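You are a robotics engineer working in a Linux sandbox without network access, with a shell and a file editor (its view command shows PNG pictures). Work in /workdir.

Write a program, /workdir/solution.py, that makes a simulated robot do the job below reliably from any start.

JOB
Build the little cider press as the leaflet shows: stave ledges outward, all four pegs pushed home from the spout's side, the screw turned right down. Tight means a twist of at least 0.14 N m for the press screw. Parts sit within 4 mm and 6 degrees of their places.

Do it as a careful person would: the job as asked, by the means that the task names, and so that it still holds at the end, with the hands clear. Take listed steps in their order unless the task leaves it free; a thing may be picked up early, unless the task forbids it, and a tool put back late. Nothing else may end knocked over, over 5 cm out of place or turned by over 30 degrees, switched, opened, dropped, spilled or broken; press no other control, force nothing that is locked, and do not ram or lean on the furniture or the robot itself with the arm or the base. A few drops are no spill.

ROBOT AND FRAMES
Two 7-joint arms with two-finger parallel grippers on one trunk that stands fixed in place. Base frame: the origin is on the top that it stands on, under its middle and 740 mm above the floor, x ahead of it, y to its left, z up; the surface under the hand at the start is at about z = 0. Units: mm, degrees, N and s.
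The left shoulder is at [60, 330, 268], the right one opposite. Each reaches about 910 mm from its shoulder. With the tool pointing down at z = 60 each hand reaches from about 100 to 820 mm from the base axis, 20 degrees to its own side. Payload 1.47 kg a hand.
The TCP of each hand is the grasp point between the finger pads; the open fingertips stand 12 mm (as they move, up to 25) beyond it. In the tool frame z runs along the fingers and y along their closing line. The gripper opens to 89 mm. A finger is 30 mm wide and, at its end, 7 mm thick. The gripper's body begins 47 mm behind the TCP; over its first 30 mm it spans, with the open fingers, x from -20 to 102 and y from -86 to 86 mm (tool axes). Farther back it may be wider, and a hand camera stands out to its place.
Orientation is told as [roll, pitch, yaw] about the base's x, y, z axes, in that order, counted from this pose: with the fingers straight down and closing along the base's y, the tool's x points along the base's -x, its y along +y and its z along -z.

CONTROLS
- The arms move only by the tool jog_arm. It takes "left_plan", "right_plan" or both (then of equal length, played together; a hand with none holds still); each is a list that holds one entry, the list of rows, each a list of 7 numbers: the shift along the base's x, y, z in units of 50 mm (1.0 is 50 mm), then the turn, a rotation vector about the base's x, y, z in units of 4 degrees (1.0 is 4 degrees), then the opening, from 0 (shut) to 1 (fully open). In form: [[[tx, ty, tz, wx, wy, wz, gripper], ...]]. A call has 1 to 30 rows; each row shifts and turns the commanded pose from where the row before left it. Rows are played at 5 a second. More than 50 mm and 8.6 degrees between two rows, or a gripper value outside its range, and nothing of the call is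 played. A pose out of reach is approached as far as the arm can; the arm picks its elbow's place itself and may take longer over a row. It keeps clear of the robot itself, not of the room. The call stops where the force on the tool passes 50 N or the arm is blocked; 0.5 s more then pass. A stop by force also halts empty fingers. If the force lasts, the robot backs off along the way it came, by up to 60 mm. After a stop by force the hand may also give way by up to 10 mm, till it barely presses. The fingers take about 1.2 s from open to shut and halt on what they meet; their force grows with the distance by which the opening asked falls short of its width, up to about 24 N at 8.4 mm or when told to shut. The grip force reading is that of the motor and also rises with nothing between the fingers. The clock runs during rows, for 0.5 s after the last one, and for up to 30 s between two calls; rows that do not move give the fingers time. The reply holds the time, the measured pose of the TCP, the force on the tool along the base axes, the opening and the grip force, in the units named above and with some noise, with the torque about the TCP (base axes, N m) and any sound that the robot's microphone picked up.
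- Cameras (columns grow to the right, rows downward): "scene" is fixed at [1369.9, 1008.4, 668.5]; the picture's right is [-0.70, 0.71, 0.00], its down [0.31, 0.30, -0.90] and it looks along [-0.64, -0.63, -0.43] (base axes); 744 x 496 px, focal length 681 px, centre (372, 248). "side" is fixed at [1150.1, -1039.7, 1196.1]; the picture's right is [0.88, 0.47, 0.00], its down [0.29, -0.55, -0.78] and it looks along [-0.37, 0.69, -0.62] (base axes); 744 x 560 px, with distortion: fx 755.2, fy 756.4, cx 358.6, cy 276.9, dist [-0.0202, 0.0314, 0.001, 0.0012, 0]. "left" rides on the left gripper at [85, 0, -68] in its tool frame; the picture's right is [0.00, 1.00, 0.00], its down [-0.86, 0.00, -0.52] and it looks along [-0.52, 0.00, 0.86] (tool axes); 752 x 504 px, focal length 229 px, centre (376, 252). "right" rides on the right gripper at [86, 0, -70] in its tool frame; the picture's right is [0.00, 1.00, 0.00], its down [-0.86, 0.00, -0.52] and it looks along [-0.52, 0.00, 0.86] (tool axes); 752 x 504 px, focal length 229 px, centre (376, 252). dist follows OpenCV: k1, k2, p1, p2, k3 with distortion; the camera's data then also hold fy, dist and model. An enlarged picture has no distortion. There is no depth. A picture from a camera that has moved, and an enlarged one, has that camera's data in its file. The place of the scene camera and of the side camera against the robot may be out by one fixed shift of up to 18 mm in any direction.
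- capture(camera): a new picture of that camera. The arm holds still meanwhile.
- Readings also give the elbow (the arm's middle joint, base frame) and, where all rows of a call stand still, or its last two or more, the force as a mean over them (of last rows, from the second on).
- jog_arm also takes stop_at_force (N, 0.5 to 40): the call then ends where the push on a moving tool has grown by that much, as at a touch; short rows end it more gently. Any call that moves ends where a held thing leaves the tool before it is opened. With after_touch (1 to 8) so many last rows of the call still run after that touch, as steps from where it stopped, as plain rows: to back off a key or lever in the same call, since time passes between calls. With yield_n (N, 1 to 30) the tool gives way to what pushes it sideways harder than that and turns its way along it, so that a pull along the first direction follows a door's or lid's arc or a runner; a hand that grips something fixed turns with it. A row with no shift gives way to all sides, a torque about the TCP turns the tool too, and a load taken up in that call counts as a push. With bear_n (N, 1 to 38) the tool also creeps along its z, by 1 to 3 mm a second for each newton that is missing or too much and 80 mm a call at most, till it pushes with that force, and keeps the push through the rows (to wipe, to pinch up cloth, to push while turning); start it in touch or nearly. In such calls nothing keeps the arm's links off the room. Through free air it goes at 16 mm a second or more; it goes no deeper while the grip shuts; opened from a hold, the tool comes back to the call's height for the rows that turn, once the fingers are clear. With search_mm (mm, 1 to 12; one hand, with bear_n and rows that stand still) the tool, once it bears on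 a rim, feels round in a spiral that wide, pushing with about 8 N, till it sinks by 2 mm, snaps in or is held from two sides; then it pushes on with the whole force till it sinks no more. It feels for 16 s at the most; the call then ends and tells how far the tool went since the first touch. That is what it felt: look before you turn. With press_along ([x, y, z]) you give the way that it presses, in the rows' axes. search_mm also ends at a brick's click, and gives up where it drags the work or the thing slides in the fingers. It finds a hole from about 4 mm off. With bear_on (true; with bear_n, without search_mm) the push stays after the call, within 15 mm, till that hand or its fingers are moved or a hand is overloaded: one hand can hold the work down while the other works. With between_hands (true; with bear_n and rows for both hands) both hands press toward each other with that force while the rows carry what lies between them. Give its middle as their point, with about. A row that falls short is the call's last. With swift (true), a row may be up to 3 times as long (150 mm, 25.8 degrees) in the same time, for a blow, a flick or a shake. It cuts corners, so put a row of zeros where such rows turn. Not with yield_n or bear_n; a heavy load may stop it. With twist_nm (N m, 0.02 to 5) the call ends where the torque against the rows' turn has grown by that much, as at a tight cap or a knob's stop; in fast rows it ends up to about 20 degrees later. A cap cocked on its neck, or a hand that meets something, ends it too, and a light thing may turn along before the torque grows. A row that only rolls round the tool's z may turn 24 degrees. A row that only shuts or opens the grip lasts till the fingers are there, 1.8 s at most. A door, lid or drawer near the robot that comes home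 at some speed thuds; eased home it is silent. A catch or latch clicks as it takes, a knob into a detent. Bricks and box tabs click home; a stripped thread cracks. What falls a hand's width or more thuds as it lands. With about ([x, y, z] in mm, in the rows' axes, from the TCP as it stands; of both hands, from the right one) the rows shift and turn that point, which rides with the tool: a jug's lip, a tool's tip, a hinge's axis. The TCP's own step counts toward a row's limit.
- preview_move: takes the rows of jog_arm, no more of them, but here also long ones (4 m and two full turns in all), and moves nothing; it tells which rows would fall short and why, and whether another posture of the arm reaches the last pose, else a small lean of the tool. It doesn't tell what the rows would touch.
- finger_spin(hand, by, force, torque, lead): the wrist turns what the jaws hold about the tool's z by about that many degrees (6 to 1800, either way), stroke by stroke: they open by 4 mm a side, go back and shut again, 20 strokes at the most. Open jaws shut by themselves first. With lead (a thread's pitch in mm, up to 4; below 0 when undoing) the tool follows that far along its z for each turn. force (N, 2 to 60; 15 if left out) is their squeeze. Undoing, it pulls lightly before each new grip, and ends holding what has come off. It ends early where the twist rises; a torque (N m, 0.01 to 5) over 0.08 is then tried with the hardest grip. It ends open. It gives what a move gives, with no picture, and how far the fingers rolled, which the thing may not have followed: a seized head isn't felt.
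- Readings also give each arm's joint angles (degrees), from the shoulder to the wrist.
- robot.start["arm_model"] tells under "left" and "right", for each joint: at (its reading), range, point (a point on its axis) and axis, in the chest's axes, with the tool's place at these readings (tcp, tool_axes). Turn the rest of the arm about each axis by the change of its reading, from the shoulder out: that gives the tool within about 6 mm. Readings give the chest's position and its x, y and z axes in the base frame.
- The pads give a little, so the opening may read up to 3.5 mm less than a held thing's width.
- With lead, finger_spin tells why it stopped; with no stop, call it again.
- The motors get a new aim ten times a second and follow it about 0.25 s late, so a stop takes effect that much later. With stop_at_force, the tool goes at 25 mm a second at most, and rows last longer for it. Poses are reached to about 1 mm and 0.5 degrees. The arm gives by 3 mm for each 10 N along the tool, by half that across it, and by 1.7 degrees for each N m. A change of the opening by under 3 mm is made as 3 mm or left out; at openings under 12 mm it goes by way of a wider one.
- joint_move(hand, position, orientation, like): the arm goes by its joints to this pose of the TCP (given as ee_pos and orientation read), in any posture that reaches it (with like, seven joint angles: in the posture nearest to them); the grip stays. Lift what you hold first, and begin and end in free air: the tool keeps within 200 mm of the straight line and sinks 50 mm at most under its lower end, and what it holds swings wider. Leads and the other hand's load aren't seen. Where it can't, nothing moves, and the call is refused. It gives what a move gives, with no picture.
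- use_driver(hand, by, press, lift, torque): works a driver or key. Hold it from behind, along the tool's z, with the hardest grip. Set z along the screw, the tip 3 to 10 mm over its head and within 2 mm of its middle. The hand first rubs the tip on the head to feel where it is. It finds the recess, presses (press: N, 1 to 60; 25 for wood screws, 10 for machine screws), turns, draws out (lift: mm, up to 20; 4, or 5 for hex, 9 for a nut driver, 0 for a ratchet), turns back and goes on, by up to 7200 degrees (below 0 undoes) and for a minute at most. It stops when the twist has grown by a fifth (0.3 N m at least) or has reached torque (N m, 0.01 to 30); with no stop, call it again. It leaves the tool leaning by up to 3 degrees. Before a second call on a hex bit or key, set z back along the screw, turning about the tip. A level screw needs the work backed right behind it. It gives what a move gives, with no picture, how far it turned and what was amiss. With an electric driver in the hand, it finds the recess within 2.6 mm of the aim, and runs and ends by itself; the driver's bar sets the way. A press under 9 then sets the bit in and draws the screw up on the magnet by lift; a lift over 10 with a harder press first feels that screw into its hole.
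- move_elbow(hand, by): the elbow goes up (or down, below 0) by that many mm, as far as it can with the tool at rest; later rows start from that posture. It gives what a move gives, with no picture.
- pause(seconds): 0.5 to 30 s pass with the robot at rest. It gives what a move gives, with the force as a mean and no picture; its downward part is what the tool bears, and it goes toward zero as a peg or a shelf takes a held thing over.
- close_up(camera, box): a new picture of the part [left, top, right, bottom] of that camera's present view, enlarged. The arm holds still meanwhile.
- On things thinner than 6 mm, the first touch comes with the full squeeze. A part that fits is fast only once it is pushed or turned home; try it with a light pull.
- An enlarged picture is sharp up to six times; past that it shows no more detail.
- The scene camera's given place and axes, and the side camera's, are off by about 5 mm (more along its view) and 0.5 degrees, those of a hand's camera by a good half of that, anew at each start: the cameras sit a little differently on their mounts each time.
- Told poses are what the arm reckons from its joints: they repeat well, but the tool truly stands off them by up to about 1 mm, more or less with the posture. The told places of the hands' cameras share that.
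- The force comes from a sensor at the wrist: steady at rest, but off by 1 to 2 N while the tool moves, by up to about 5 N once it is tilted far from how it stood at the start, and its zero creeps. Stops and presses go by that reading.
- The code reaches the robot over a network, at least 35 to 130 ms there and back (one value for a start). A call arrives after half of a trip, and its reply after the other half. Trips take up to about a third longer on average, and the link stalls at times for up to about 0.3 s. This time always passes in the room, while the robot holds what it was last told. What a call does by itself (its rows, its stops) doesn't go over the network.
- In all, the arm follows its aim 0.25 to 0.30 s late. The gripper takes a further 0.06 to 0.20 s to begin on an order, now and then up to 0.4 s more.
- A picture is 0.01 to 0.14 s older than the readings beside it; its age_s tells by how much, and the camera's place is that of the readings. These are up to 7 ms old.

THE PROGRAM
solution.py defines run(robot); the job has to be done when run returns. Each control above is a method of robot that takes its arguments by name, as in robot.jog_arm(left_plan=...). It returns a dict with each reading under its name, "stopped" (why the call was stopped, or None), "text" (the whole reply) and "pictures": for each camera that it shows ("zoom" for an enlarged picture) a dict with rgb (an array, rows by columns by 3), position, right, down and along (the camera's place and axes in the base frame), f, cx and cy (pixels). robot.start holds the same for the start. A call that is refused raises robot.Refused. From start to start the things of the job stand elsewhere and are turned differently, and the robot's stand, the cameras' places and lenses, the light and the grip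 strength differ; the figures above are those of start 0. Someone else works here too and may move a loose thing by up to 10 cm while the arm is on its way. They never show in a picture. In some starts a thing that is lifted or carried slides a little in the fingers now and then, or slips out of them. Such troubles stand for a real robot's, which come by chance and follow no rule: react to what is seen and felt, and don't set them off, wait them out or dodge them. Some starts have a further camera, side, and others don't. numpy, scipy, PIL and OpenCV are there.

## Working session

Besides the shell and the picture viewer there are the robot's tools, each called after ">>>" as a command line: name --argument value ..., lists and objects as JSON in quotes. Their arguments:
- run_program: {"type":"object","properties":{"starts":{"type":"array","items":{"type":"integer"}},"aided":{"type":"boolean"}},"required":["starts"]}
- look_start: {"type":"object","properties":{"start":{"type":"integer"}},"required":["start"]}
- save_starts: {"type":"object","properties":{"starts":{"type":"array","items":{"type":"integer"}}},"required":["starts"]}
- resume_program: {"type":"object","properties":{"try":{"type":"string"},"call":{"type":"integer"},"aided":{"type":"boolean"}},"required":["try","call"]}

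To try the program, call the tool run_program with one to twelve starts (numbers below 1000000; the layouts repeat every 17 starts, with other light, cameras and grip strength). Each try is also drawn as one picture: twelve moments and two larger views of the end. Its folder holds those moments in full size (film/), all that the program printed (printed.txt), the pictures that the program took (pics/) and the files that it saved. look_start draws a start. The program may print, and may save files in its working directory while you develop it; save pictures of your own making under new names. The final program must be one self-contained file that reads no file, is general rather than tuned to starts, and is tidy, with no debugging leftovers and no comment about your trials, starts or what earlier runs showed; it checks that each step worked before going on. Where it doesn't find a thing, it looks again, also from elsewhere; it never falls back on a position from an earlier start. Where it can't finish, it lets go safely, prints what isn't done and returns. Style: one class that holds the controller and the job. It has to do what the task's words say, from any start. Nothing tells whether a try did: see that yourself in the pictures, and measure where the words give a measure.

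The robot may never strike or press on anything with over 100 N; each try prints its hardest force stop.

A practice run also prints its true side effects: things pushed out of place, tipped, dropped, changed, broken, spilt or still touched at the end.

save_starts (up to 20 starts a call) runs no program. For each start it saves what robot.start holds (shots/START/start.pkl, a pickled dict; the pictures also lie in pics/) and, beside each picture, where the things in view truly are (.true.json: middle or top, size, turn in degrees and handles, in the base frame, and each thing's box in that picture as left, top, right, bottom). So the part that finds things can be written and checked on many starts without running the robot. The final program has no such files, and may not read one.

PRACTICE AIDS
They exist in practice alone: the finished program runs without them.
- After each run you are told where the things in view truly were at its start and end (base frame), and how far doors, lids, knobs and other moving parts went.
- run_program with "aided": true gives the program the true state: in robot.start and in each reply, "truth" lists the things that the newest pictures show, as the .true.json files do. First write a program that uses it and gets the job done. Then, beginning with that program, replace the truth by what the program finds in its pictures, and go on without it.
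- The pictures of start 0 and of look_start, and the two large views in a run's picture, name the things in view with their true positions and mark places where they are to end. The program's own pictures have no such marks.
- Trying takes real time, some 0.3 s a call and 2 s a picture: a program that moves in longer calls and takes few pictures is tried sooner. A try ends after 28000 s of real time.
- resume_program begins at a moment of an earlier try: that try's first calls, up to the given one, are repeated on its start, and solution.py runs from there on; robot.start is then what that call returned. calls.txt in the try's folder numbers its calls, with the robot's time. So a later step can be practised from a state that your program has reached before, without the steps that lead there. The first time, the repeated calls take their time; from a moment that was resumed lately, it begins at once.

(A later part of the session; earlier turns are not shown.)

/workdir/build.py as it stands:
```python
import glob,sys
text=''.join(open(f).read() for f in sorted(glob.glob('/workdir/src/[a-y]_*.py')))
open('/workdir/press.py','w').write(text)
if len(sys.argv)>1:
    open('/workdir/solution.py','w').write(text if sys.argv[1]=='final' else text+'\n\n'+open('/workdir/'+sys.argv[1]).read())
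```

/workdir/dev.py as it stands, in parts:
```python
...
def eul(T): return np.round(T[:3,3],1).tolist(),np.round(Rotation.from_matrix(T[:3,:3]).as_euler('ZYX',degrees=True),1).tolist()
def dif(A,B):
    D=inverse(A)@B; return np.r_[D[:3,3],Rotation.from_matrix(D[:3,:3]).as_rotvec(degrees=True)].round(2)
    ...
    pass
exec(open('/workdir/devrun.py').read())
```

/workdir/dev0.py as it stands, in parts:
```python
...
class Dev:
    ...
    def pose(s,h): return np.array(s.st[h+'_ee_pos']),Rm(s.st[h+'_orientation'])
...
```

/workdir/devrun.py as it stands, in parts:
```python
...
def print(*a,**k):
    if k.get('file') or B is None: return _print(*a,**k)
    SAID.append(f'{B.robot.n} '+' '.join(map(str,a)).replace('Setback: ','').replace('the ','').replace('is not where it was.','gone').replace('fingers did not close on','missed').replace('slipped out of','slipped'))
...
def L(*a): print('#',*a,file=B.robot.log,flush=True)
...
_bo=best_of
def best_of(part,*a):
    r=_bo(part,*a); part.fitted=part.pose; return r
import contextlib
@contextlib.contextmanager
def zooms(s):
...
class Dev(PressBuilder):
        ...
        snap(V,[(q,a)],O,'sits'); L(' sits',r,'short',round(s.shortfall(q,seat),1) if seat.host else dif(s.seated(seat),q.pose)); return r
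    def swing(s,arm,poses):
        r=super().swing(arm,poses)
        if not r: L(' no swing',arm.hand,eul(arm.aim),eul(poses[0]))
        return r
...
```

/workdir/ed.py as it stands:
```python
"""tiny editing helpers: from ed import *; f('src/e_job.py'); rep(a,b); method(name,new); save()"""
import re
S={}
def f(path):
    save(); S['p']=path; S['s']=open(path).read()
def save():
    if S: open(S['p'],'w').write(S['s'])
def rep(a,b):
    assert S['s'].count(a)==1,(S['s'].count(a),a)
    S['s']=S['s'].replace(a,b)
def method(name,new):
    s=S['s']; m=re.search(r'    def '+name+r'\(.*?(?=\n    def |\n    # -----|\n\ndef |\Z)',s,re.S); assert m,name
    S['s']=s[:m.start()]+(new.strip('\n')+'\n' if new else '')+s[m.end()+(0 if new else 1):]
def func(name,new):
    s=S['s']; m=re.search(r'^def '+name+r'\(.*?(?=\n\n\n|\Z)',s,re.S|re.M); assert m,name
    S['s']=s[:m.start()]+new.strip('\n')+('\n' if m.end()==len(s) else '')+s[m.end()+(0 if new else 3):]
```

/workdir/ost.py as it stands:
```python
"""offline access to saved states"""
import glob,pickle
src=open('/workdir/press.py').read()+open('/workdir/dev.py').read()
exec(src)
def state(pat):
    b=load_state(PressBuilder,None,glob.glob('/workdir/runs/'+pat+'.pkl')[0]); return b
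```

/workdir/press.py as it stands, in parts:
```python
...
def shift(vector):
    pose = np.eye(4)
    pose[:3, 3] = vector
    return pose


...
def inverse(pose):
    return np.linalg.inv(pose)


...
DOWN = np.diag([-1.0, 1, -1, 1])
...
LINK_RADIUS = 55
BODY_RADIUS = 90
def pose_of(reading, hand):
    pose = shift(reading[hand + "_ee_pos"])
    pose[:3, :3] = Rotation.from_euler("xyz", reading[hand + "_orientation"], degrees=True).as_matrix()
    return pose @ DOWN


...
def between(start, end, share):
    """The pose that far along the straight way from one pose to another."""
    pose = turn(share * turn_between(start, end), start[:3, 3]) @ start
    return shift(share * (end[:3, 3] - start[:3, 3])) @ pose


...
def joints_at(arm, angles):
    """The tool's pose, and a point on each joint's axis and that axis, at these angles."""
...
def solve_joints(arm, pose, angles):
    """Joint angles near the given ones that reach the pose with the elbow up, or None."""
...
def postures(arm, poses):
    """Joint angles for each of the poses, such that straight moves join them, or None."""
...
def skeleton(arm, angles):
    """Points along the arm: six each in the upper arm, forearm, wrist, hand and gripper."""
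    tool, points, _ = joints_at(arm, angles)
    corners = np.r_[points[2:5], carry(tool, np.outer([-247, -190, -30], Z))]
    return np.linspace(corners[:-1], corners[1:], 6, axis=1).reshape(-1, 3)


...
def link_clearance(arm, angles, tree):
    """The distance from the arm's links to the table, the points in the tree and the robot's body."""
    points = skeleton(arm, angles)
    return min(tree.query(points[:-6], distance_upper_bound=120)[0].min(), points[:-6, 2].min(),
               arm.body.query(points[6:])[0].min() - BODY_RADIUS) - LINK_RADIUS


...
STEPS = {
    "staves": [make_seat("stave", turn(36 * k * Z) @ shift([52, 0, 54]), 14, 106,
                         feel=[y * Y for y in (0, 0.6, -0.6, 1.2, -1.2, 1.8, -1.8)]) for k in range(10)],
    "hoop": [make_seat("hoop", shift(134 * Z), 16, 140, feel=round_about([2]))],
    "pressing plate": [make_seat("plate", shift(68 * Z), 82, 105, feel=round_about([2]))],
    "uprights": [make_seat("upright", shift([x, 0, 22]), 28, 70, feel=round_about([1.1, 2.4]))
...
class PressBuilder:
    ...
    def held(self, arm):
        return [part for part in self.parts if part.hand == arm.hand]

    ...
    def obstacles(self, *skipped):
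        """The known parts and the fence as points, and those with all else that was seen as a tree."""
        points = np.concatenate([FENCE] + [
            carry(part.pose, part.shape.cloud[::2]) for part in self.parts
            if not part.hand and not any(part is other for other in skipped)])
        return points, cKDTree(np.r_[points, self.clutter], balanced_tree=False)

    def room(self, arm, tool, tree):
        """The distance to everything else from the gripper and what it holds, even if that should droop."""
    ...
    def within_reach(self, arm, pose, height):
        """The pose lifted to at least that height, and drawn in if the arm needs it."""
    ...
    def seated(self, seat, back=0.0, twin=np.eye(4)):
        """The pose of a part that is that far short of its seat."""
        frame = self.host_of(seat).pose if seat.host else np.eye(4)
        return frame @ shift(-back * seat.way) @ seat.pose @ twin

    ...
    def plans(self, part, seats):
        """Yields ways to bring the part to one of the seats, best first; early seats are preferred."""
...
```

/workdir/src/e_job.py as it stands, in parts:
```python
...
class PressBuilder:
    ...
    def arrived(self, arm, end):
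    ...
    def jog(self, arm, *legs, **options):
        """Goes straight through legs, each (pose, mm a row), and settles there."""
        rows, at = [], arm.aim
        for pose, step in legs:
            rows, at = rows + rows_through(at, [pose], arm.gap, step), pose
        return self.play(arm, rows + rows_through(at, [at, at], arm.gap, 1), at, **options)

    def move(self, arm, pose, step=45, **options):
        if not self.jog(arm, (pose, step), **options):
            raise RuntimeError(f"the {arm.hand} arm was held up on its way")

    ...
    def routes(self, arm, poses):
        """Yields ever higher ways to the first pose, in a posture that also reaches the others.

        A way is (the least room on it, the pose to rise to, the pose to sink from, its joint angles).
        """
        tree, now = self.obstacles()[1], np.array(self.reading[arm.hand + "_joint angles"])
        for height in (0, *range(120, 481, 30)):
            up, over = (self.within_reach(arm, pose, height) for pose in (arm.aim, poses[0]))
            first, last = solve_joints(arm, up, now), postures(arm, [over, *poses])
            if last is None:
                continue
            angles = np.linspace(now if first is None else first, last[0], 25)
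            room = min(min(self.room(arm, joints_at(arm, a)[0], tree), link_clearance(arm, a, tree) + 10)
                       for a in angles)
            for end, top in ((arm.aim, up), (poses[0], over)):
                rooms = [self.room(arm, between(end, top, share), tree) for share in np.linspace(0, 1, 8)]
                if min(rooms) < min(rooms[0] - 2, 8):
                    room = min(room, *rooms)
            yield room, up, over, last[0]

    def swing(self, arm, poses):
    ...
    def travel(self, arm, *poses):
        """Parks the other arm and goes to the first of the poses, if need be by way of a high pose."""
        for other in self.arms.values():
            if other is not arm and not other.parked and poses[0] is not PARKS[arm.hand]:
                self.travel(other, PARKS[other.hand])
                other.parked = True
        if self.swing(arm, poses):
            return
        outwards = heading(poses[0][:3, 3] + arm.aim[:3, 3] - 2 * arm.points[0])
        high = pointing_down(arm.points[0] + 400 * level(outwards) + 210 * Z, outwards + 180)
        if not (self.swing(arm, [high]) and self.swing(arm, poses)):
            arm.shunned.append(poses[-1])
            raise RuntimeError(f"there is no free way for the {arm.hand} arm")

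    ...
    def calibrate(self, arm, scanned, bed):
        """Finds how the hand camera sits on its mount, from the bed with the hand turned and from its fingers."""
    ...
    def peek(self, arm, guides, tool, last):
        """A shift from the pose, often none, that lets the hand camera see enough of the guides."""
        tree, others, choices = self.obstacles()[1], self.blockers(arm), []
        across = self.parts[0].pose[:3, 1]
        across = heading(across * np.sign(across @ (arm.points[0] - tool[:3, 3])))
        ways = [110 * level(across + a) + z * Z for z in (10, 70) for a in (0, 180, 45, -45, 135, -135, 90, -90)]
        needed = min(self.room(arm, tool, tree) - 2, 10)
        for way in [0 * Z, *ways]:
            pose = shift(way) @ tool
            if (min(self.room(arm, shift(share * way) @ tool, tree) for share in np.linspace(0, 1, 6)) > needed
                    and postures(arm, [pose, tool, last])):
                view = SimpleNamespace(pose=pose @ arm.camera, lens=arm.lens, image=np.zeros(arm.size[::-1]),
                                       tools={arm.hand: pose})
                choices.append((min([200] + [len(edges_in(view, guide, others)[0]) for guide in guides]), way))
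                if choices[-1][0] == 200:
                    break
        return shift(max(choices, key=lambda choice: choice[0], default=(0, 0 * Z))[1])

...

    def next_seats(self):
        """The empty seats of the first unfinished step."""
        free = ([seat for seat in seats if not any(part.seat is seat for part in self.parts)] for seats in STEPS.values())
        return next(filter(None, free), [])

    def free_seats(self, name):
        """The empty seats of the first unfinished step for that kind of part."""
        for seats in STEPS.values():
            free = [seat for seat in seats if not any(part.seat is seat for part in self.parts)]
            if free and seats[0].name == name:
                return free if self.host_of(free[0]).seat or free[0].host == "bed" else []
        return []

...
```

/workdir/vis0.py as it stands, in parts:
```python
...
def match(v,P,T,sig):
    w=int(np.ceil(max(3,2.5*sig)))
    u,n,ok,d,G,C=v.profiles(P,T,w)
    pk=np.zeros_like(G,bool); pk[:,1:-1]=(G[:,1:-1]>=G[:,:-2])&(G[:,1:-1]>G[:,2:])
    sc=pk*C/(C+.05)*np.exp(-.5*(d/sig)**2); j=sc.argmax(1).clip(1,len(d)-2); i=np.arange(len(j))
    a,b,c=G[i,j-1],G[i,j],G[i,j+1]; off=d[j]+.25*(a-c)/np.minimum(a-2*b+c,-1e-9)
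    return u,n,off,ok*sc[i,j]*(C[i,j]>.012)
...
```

```bash
cd /workdir && cat > tmp/t17.py <<'E'
from ost import *
for st in ('state435','state458'):
  b=state('036_start128/'+st); arm=b.arms['right']; arm.shunned=[]
  part=b.held(arm)[0]; seat=STEPS['uprights'][1]
  for ch in itertools.islice(b.plans(part,[seat]),2):
    holding=lambda back: b.seated(seat,back,ch.twin)@inverse(part.pose)
    poses=[holding(seat.clear),holding(seat.clear),holding(0)]
    print(st,eul(arm.aim),'->',eul(poses[0]),np.round(postures(arm,poses)[0]))
    tree,now=b.obstacles()[1],np.array(b.reading['right_joint angles']); print('now',now, 'room now',b.room(arm,arm.aim,tree),'room end',b.room(arm,poses[0],tree))
    for height in (0,*range(120,481,60)):
        up,over=(b.within_reach(arm,pose,height) for pose in (arm.aim,poses[0]))
        first,last=solve_joints(arm,up,now),postures(arm,[over,*poses])
        if last is None: print(height,'nopost'); continue
        angles=np.linspace(now if first is None else first,last[0],25)
        r=[b.room(arm,joints_at(arm,a)[0],tree) for a in angles]; l=[link_clearance(arm,a,tree)+10 for a in angles]
        print(height,first is None,np.round(last[0]),'room',round(min(r)),np.argmin(r),'link',round(min(l)),np.argmin(l),[round(min(b.room(arm,between(e,t,s),tree) for s in np.linspace(0,1,8))) for e,t in((arm.aim,up),(poses[0],over))], eul(joints_at(arm,angles[np.argmin(r)])[0]))
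E
./p tmp/t17.py
```

```text
state435 ([227.2, 33.3, 478.0], [65.3, 0.0, 180.0]) -> ([468.7, 316.5, 252.5], [179.9, 60.0, 179.8]) [ 70.  49.   1.  60. -66.  65. -82.]
now [ 65.3  -8.   -0.2  83.8   0.3 104.3   0.1] room now 40.0 room end 25.26638795918124
0 False [ 70.  49.   1.  60. -66.  65. -82.] room 26 24 link 63 17 [40, 25] ([468.5, 316.7, 252.6], [179.9, 60.0, 179.8])
120 False [ 70.  49.   1.  60. -66.  65. -82.] room 26 24 link 63 17 [40, 25] ([468.5, 316.7, 252.6], [179.9, 60.0, 179.8])
180 False [ 70.  49.   1.  60. -66.  65. -82.] room 26 24 link 63 17 [40, 25] ([468.5, 316.7, 252.6], [179.9, 60.0, 179.8])
240 False [ 70.  49.   1.  60. -66.  65. -82.] room 26 24 link 63 17 [40, 25] ([468.5, 316.7, 252.6], [179.9, 60.0, 179.8])
300 False [ 71.  48.   1.  55. -63.  67. -88.] room 40 0 link 50 19 [40, 25] ([227.2, 33.3, 478.0], [65.3, -0.0, 180.0])
360 False [ 71.  49.   2.  45. -61.  73. -96.] room 40 0 link 28 21 [40, 25] ([227.2, 33.3, 478.0], [65.3, -0.0, 180.0])
420 False [  71.   45.    3.   43.  -60.   77. -101.] room 40 0 link 7 24 [40, 25] ([227.2, 33.3, 478.0], [65.3, -0.0, 180.0])
480 False [  72.   35.    2.   50.  -59.   79. -103.] room 40 0 link 13 24 [40, 25] ([227.2, 33.3, 480.0], [65.3, -0.0, 180.0])
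state458 ([639.3, 80.2, 360.0], [-90.0, 30.0, 179.3]) -> ([472.3, 316.5, 250.6], [-0.1, -60.0, -179.8]) [ 74.  50.  -8.  60. -59.  61.  96.]
now [ 24.9  44.5   4.2  39.   23.9  83.1 117.3] room now 40.0 room end 25.26638795918124
0 False [ 74.  50.  -8.  60. -59.  61.  96.] room 2 16 link 79 24 [40, 25] ([562.9, 210.3, 246.2], [-43.6, -30.7, -163.0])
120 False [ 74.  50.  -8.  60. -59.  61.  96.] room 2 16 link 79 24 [40, 25] ([562.9, 210.3, 246.2], [-43.6, -30.7, -163.0])
180 False [ 74.  50.  -8.  60. -59.  61.  96.] room 2 16 link 79 24 [40, 25] ([562.9, 210.3, 246.2], [-43.6, -30.7, -163.0])
240 False [ 74.  50.  -8.  60. -59.  61.  96.] room 2 16 link 79 24 [40, 25] ([562.9, 210.3, 246.2], [-43.6, -30.7, -163.0])
300 False [ 74.  48.  -7.  55. -57.  65.  91.] room 8 17 link 70 24 [40, 25] ([552.3, 224.1, 278.4], [-38.1, -34.0, -163.3])
360 False [ 74.  49.  -7.  45. -54.  70.  82.] room 25 16 link 38 24 [40, 25] ([558.7, 217.5, 313.9], [-39.1, -29.3, -162.4])
420 False [ 75.  45.  -7.  43. -53.  74.  78.] room 40 0 link 10 24 [40, 25] ([606.7, 57.1, 420.0], [-90.0, 30.0, 179.3])
480 False [ 76.  35.  -6.  49. -54.  77.  76.] room 40 0 link 15 24 [40, 25] ([574.0, 33.9, 480.0], [-90.0, 30.0, 179.3])
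```

```bash
cd /workdir && sed -n 486,500p runs/036_start128/log.txt | cut -c1-330; grep -h -i "refus" runs/03[56]*/log.txt | cut -c1-260 | sed 's/[0-9.-]\+/N/g' | sort | uniq -c | sort -rn | head; grep -n "class Counted" -A28 dev.py | cut -c1-220
```

```text
# put upright right cost 5.4 [13]
458 jog_a r 799.9 [638.6, 79.5, 359.4] [0.7, -30.0, 90.0] F [-1.38, 0.04, 0.51] T [-0.24, -0.08, -0.06] g 36.0 
458 joint_move REFUSED it found no way there; nothing moved {'position': [472.3, 316.5, 360.0], 'like': [74.2, 49.3, -7.4, 44.7, -53.7, 69.9, 82.5], 'orientation': [-0.2, 60.0, 179.9]}
#  no swing right ([639.3, 80.2, 360.0], [-90.0, 30.0, 179.3]) ([472.3, 316.5, 250.6], [-0.1, -60.0, -179.8])
458 joint_move REFUSED it found no way there; nothing moved {'position': [333.7, -38.4, 478.0], 'like': [46.8, -8.0, -0.0, 83.8, -0.0, 104.2, -0.0], 'orientation': [0.0, 0.0, -133.2]}
#  no swing right ([639.3, 80.2, 360.0], [-90.0, 30.0, 179.3]) ([333.7, -38.4, 478.0], [46.8, 0.0, 180.0])
# EXC there is no free way for the right arm
#state 458 ['hoop']
# put upright right cost 6.0 [13]
458 joint_move REFUSED it found no way there; nothing moved {'position': [472.3, 316.5, 360.0], 'like': [74.2, 49.3, -7.4, 44.7, -53.7, 69.9, 82.5], 'orientation': [-0.2, 60.0, 179.9]}
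#  no swing right ([639.3, 80.2, 360.0], [-90.0, 30.0, 179.3]) ([472.3, 316.5, 250.6], [-0.1, -60.0, -179.8])
458 joint_move REFUSED it found no way there; nothing moved {'position': [333.7, -38.4, 478.0], 'like': [46.8, -8.0, -0.0, 83.8, -0.0, 104.2, -0.0], 'orientation': [0.0, 0.0, -133.2]}
#  no swing right ([639.3, 80.2, 360.0], [-90.0, 30.0, 179.3]) ([333.7, -38.4, 478.0], [46.8, 0.0, 180.0])
# EXC there is no free way for the right arm
#state 458 ['hoop']
     12 N joint_move REFUSED it found no way there; nothing moved {'position': [N, N, N], 'like': [N, N, N, N, N, N, N], 'orientation': [N, N, N]}
9:class Counted:
10-    def __init__(s,r,n=0): s.r=r; s.n=n; s.start=r.start; s.Refused=r.Refused; s.log=open('log.txt','a'); s.tag=''
11-    def __getattr__(s,k):
12-        def f(**kw):
13-            s.n+=1
14-            try: out=getattr(s.r,k)(**kw)
15-            except s.Refused as e: s.n-=1; print(s.n,k,'REFUSED',e,{a:np.round(v,1).tolist() for a,v in kw.items() if a in('position','orientation','like')},file=s.log,flush=True); raise
16-            h=kw.get('hand') or ('left' if 'left_plan' in kw else 'right')
17-            if 'clock' in out and h+'_ee_pos' in out:
18-                ex=[l[:170] for l in out['text'].split('\n') if not l.startswith(('left_','right_','clock','chest','left joints','right joints','stops so far'))]
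19-                print(s.n,k[:5],h[0],out['clock'],out[h+'_ee_pos'],out[h+'_orientation'],'F',out.get(h+'_mean force',out[h+'_ft_force']),'T',out[h+'_ft_torque'],'g',out[h+'_finger_gap'],ex or '',file=s.log,flush=True)
20-            return out
21-        return f
22-SEATS=[s for v in STEPS.values() for s in v]
23-def say(b,*a): print(b.robot.n,*a); print('#',*a,file=b.robot.log,flush=True)
24-def save_state(b,tag):
25-    st={k:v for k,v in b.__dict__.items() if k not in('robot','parts','reading')}; st['scene']=SimpleNamespace(**{**vars(b.scene),'raw':None,'image':np.zeros((*b.scene.image.shape[:2],0))})
26-    st['parts']=[{**p.__dict__,'shape':None,'seat':next((i for i,s in enumerate(SEATS) if s is p.seat),None)} for p in b.parts]
27-    st['reading']={k:v for k,v in b.reading.items() if k!='pictures'}; st['n']=b.robot.n
28-    pickle.dump(st,open(f'state{b.robot.n}.pkl','wb')); print('#state',b.robot.n,tag,file=b.robot.log,flush=True)
29-def load_state(cls,robot,path):
30-    st=pickle.load(open(path,'rb')); b=cls.__new__(cls); n=st.pop('n'); b.unsearched=[]; b.doubts=[]; b.surveyed=True; b.setbacks=0; b.most_home=0; b.__dict__.update(st); b.robot=Counted(robot,n) if robot else None
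31-    b.parts=[SimpleNamespace(**{"source":None,"home":p['seat'] is not None,'misses':[],**p,'shape':KINDS[p['name']].shape,'seat':None if p['seat'] is None else SEATS[p['seat']]}) for p in st['parts']]
32-    for a,o in itertools.permutations(b.arms.values()): a.body=body_around(a,o,PARKS[o.hand]); a.shunned=getattr(a,'shunned',[])
33-    for p in b.parts:
34-        if getattr(p,'gripped',None) is None: p.gripped=p.pose
35-        if p.seat and not p.seat.short: p.pose=b.seated(p.seat)
36-    return b
37-_fit=fit; FITS=[]
```

```bash
cd /workdir && grep -B1 "REFUSED" runs/03[456]*/log.txt | grep -v "^--" | grep -v "# " | cut -c1-250 | sed 's/runs.//; s/.log.txt//; s/joint_move REFUSED it found no way there; nothing moved//' | head -30
```

```text
035_start108-428 jog_a l 843.0 [330.1, 519.6, 379.8] [0.1, -0.3, -160.1] F [-0.92, -0.94, -0.34] T [0.13, -0.12, 0.0] g 45.2 
035_start108:428  {'position': [260.1, 365.9, 240.0], 'like': [83.3, 34.1, -4.6, 78.6, -32.9, 46.3, 90.3], 'orientation': [-16.8, 32.5, -176.5]}
035_start108-430 jog_a r 850.9 [327.2, -32.5, 477.8] [0.0, 0.0, -131.9] F [0.36, 0.17, 0.14] T [-0.02, 0.06, -0.01] g 44.0 
035_start108:430  {'position': [260.1, 365.9, 240.0], 'like': [83.3, 34.1, -4.6, 78.6, -32.9, 46.3, 90.3], 'orientation': [-16.8, 32.5, -176.5]}
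036_start127-226 jog_a r 351.4 [350.3, -479.8, 359.9] [0.3, 0.1, 150.3] F [0.21, -0.17, 0.12] T [0.03, 0.03, -0.02] g 20.0 
036_start127:226  {'position': [567.6, -143.3, 177.2], 'like': [43.1, 53.8, -0.0, 44.8, -0.2, 81.3, 132.0], 'orientation': [0.2, 0.1, -91.1]}
036_start128-433 jog_a r 746.4 [361.6, 328.1, 299.8] [27.7, 27.1, -49.6] F [-1.1, 0.41, 0.48] T [-0.23, -0.12, -0.1] g 36.0 
036_start128:433  {'position': [358.7, 316.5, 300.0], 'like': [78.7, 40.0, 3.6, 66.5, -64.9, 75.2, -79.2], 'orientation': [0.2, -60.0, -0.1]}
036_start128-435 jog_a r 750.2 [226.8, 33.4, 478.0] [-0.3, -0.1, -114.8] F [-0.27, 0.1, -0.23] T [-0.1, -0.05, -0.01] g 36.0 
036_start128:435  {'position': [358.7, 316.5, 270.0], 'like': [78.9, 41.0, 3.0, 69.1, -65.6, 73.2, -76.0], 'orientation': [0.2, -60.0, -0.1]}
036_start128:435  {'position': [358.7, 316.5, 270.0], 'like': [78.9, 41.0, 3.0, 69.1, -65.6, 73.2, -76.0], 'orientation': [0.2, -60.0, -0.1]}
036_start128-437 jog_a r 755.9 [226.8, 33.4, 478.0] [-0.3, -0.1, -114.9] F [-0.32, 0.09, -0.26] T [-0.07, 0.0, -0.01] g 36.0 
036_start128:437  {'position': [358.7, 316.5, 270.0], 'like': [78.9, 41.0, 3.0, 69.1, -65.6, 73.2, -76.0], 'orientation': [0.2, -60.0, -0.1]}
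036_start128-458 jog_a r 799.9 [638.6, 79.5, 359.4] [0.7, -30.0, 90.0] F [-1.38, 0.04, 0.51] T [-0.24, -0.08, -0.06] g 36.0 
036_start128:458  {'position': [472.3, 316.5, 360.0], 'like': [74.2, 49.3, -7.4, 44.7, -53.7, 69.9, 82.5], 'orientation': [-0.2, 60.0, 179.9]}
036_start128:458  {'position': [333.7, -38.4, 478.0], 'like': [46.8, -8.0, -0.0, 83.8, -0.0, 104.2, -0.0], 'orientation': [0.0, 0.0, -133.2]}
036_start128:458  {'position': [472.3, 316.5, 360.0], 'like': [74.2, 49.3, -7.4, 44.7, -53.7, 69.9, 82.5], 'orientation': [-0.2, 60.0, 179.9]}
036_start128:458  {'position': [333.7, -38.4, 478.0], 'like': [46.8, -8.0, -0.0, 83.8, -0.0, 104.2, -0.0], 'orientation': [0.0, 0.0, -133.2]}
036_start134-448 jog_a r 773.1 [323.6, 361.6, 300.1] [-23.6, 0.0, 146.3] F [-0.25, -0.1, -0.82] T [-0.1, -0.03, -0.02] g 35.9 
036_start134:448  {'position': [670.0, -139.8, 300.0], 'like': [17.3, 37.7, -0.0, 52.0, 0.0, 90.3, -72.7], 'orientation': [0.0, 0.0, -90.0]}
```

```bash
cd /workdir && cat > tmp/t17.py <<'E'
from ost import *
import re
b=state('036_start128/state435'); arm=b.arms['right']; tree=cKDTree([[0,0,-900.]])
for a in ([83.3, 34.1, -4.6, 78.6, -32.9, 46.3, 90.3],[78.7, 40.0, 3.6, 66.5, -64.9, 75.2, -79.2],[78.9, 41.0, 3.0, 69.1, -65.6, 73.2, -76.0],[70,49,1,60,-66,65,-82]):
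    P=skeleton(arm,np.array(a)); d=arm.body.query(P[6:]); print(link_clearance(arm,np.array(a),tree), d[0].argmin()+6, arm.body.data[d[1][d[0].argmin()]])
# least body clearance over accepted joint moves
R=[]
for f in glob.glob('runs/03[56]*/log.txt'):
    for l in open(f):
        m=re.match(r'\d+ joint r [\d.]+ (\[.*?\]) (\[.*?\])',l)
        if m:
            T=pose_of({'right_ee_pos':eval(m[1]),'right_orientation':eval(m[2])},'right')
            if T[1,3]>250 and T[0,3]<450:
                A=postures(arm,[T])
                if A: R.append((arm.body.query(skeleton(arm,A[0])[6:])[0].min()-BODY_RADIUS-LINK_RADIUS,*T[:3,3]))
print(np.array(sorted(R)[:10]).round())
E
./p tmp/t17.py
```

```text
11.208618799129113 26 [ 60.  329.9 268. ]
24.679208904085073 17 [ 99.52 357.77 582.  ]
7.630443694456972 17 [ 60.  329.9 268. ]
71.40717621116303 22 [330. 520. 410.]
[[ 31. 280. 403. 124.]
 [ 69. 361. 372. 180.]
 [108. 310. 274. 240.]
 [110. 344. 285. 180.]]
```

```bash
cd /workdir && cat > tmp/e1.py <<'E'
from ed import *
f('src/e_job.py')
rep('''        A way is (the least room on it, the pose to rise to, the pose to sink from, its joint angles).
''','''        A way is (the least room on it, the pose to rise to, the pose to sink from, the joint angles between).
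''')
rep("            yield room, up, over, last[0]\n","            yield room, up, over, angles\n")
method('swing','''    def swing(self, arm, poses, insist=False):
        """Goes over the obstacles to the first of the poses; tells whether there was a way.

        With insist, a way that is refused as a joint move is followed row by row.
        """
        routes = []
        for route in self.routes(arm, poses):
            routes.append(route)
            if route[0] > 18:
                break
        room, up, over, angles = max(routes, key=lambda route: route[0], default=(0, None, None, None))
        if room < 4:
            return False
        if np.linalg.norm(up - arm.aim) > 1:
            self.move(arm, up)
        try:
            self.reading = self.robot.joint_move(
                hand=arm.hand, position=over[:3, 3].tolist(), like=angles[-1].tolist(),
                orientation=Rotation.from_matrix((over @ DOWN)[:3, :3]).as_euler("xyz", degrees=True).tolist())
        except self.robot.Refused:
            if not insist:
                return False
            self.jog(arm, *((joints_at(arm, a)[0], 30) for a in angles[2:-2:2]), (over, 30))
        return self.arrived(arm, over) and self.jog(arm, (poses[0], 20))
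''')
rep("if not (self.swing(arm, [high]) and self.swing(arm, poses)):","if not (self.swing(arm, [high], insist=True) and self.swing(arm, poses)):")
rep('''            pose = shift(way) @ tool
            if (min(self.room(arm, shift(share * way) @ tool, tree) for share in np.linspace(0, 1, 6)) > needed
                    and postures(arm, [pose, tool, last])):
''','''            pose = shift(way) @ tool
            angles = postures(arm, [pose, tool, last])
            if (angles and link_clearance(arm, angles[0], tree) > 30 * way.any()
                    and min(self.room(arm, shift(part * way) @ tool, tree) for part in np.linspace(0, 1, 6)) > needed):
''')
rep("and min(self.room(arm, shift(part * way) @ tool, tree) for part in np.linspace(0, 1, 6)) > needed):","and min(self.room(arm, shift(k / 5 * way) @ tool, tree) for k in range(6)) > needed):")
save()
f('devrun.py')
rep('''    def swing(s,arm,poses):
        r=super().swing(arm,poses)''','''    def calibrate(s,arm,scanned,bed):
        super().calibrate(arm,scanned,bed); L(' mount',arm.hand,dif(np.eye(4),arm.mount))
    def swing(s,arm,poses,**k):
        r=super().swing(arm,poses,**k)''')
rep('''    r=_bo(part,*a); part.fitted=part.pose; return r''','''    r=_bo(part,*a); part.fitted=part.pose
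    if part.name=='fingers': L(' fingers',part.pose[:3,3].round(2),round(r,2))
    return r''')
save()
E
./p tmp/e1.py && ./p build.py && ./p build.py dev.py && awk 'length>120{print FILENAME": "FNR}' src/*; ./lg 036_start133 612 626 200 | head -40
```

```text
src/e_job.py: 777
614 joint l 1117.5 [596.0,291.7,94.3] [-0.1,-15.3,177.3] F [0.0,0.7,-0.1] T [-0.12,0.0,0.02] g 24.5 
615 l 1118.7 [596.1,291.9,94.6] [-0.1,-15.2,177.3] F [-0.19,0.65,-0.05] T [-0.11,-0.02,0.02] g 24.5 
616 l 1120.3 [596.1,291.9,94.5] [-0.1,-15.2,177.3] F [-0.18,0.65,-0.06] T [-0.1,-0.03,0.01] g 0.0 
617 l 1123.2 [595.8,291.8,54.7] [-0.1,-15.3,177.3] F [0.06,0.6,-0.06] T [-0.1,0.0,0.0] g 0.0 
618 l 1126.2 [567.6,293.3,55.6] [-0.1,-15.1,177.3] F [0.0,0.6,0.1] T [-0.09,0.01,0.01] g 0.0 ["row 12: F
619 l 1127.9 [595.8,292.8,93.7] [0.3,-14.9,177.7] F [-0.11,0.52,0.1] T [-0.07,0.02,0.0] g 0.0 
620 l 1129.7 [595.7,292.8,93.5] [0.3,-14.9,177.7] F [0.01,0.43,-0.05] T [-0.09,0.04,0.01] g 45.2 
# fit sits peg [ 0.82 0.13 -2.32 -0.75 -0.71 -0. ] s0.56/0.41
# sits True short 14.0
# EXC the peg is not home
#state 622 ['hoop']
623 joint l 1132.2 [596.6,292.1,94.3] [0.0,-15.0,177.4] F [0.3,0.2,-0.2] T [-0.07,0.03,0.01] g 45.2 
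624 l 1133.5 [596.5,292.3,93.9] [0.1,-15.0,177.5] F [-0.01,0.48,-0.16] T [-0.08,0.0,0.0] g 45.2 
625 l 1135.5 [596.5,292.3,93.9] [0.0,-15.0,177.5] F [0.01,0.49,-0.15] T [-0.09,-0.01,0.01] g 0.0 
626 l 1138.1 [595.8,292.4,54.4] [0.1,-15.0,177.5] F [0.21,0.56,0.09] T [-0.09,0.03,0.02] g 0.0 
```

```bash
cd /workdir && ./lg 036_start133 626 640 260 | head -24; grep "^618 " runs/036_start133/log.txt | cut -c1-500; sed -n 777p src/e_job.py
```

```text
626 l 1138.1 [595.8,292.4,54.4] [0.1,-15.0,177.5] F [0.21,0.56,0.09] T [-0.09,0.03,0.02] g 0.0 
627 l 1143.7 [551.9,293.7,55.2] [0.1,-14.8,177.5] F [2.37,0.13,0.2] T [-0.11,-0.03,0.03] g 0.0 
628 l 1145.3 [596.7,291.4,94.8] [0.0,-15.0,177.5] F [0.13,0.69,0.24] T [-0.1,0.03,0.01] g 0.0 
629 l 1147.3 [596.6,291.4,94.7] [0.0,-15.0,177.5] F [0.1,0.61,-0.12] T [-0.11,0.02,0.01] g 44.8 
# fit sits peg [-0.22 0.74 -0.82 0.47 0.07 0. ] s0.59/0.22
# sits True short 0.8
#state 631 ['hoop']
# inspect beam ([572.0,585.3,10.1],[177.7,-0.0,-0.0]) left grip ([0.0,0.0,29.0],[180.0,0.0,180.0]) 48
632 joint l 1149.6 [509.6,543.4,114.3] [0.0,0.0,177.9] F [0.1,0.4,-0.1] T [-0.07,0.02,-0.01] g 44.8 
633 l 1151.3 [510.3,542.6,114.3] [0.0,0.0,177.8] F [0.0,0.53,-0.05] T [-0.09,0.02,-0.01] g 56.0 
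635 l 1153.2 [571.8,585.0,89.7] [0.0,0.0,177.8] F [0.16,0.72,-0.16] T [-0.08,-0.02,-0.01] g 56.0 
# fit inspect beam [-0.66 0.48 0.14 -0.45 -0.11 0.06] s0.70/0.75
637 l 1154.7 [572.2,584.1,84.7] [-0.5,-0.2,177.8] F [0.05,0.57,-0.05] T [-0.09,0.02,-0.02] g 56.0 
638 l 1157.5 [572.8,584.5,39.8] [-0.5,-0.2,177.8] F [-0.03,0.65,0.02] T [-0.1,0.0,-0.01] g 56.0 
639 l 1159.1 [573.0,584.0,40.0] [-0.4,-0.1,177.8] F [-0.06,0.26,0.39] T [-0.1,-0.19,-0.01] g 48.1 
640 l 1160.9 [572.7,584.0,47.3] [-0.4,-0.2,177.8] F [-0.09,0.56,-3.45] T [-0.12,-0.02,-0.01] g 48.1 
618 jog_a l 1126.2 [567.6, 293.3, 55.6] [-0.1, -15.1, 177.3] F [0.0, 0.6, 0.1] T [-0.09, 0.01, 0.01] g 0.0 ["stopped in row 12 (left hand): the force on the tool changed by as much as was asked; the commanded pose now lies on the row's line, as far along as the tool got"]
        free = ([seat for seat in seats if not any(part.seat is seat for part in self.parts)] for seats in STEPS.values())
```

```bash
cd /workdir && cat > tmp/e1.py <<'E'
from ed import *
f('src/e_job.py')
method('next_seats','''    def empty(self, seats):
        return [seat for seat in seats if not any(part.seat is seat for part in self.parts)]

    def next_seats(self):
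        """The empty seats of the first unfinished step."""
        return next(filter(None, map(self.empty, STEPS.values())), [])
''')
rep('''            free = [seat for seat in seats if not any(part.seat is seat for part in self.parts)]
            if free and''','''            free = self.empty(seats)
            if free and''')
save()
E
./p tmp/e1.py && ./p build.py && ./p build.py dev.py
```

```text
(no output)
```

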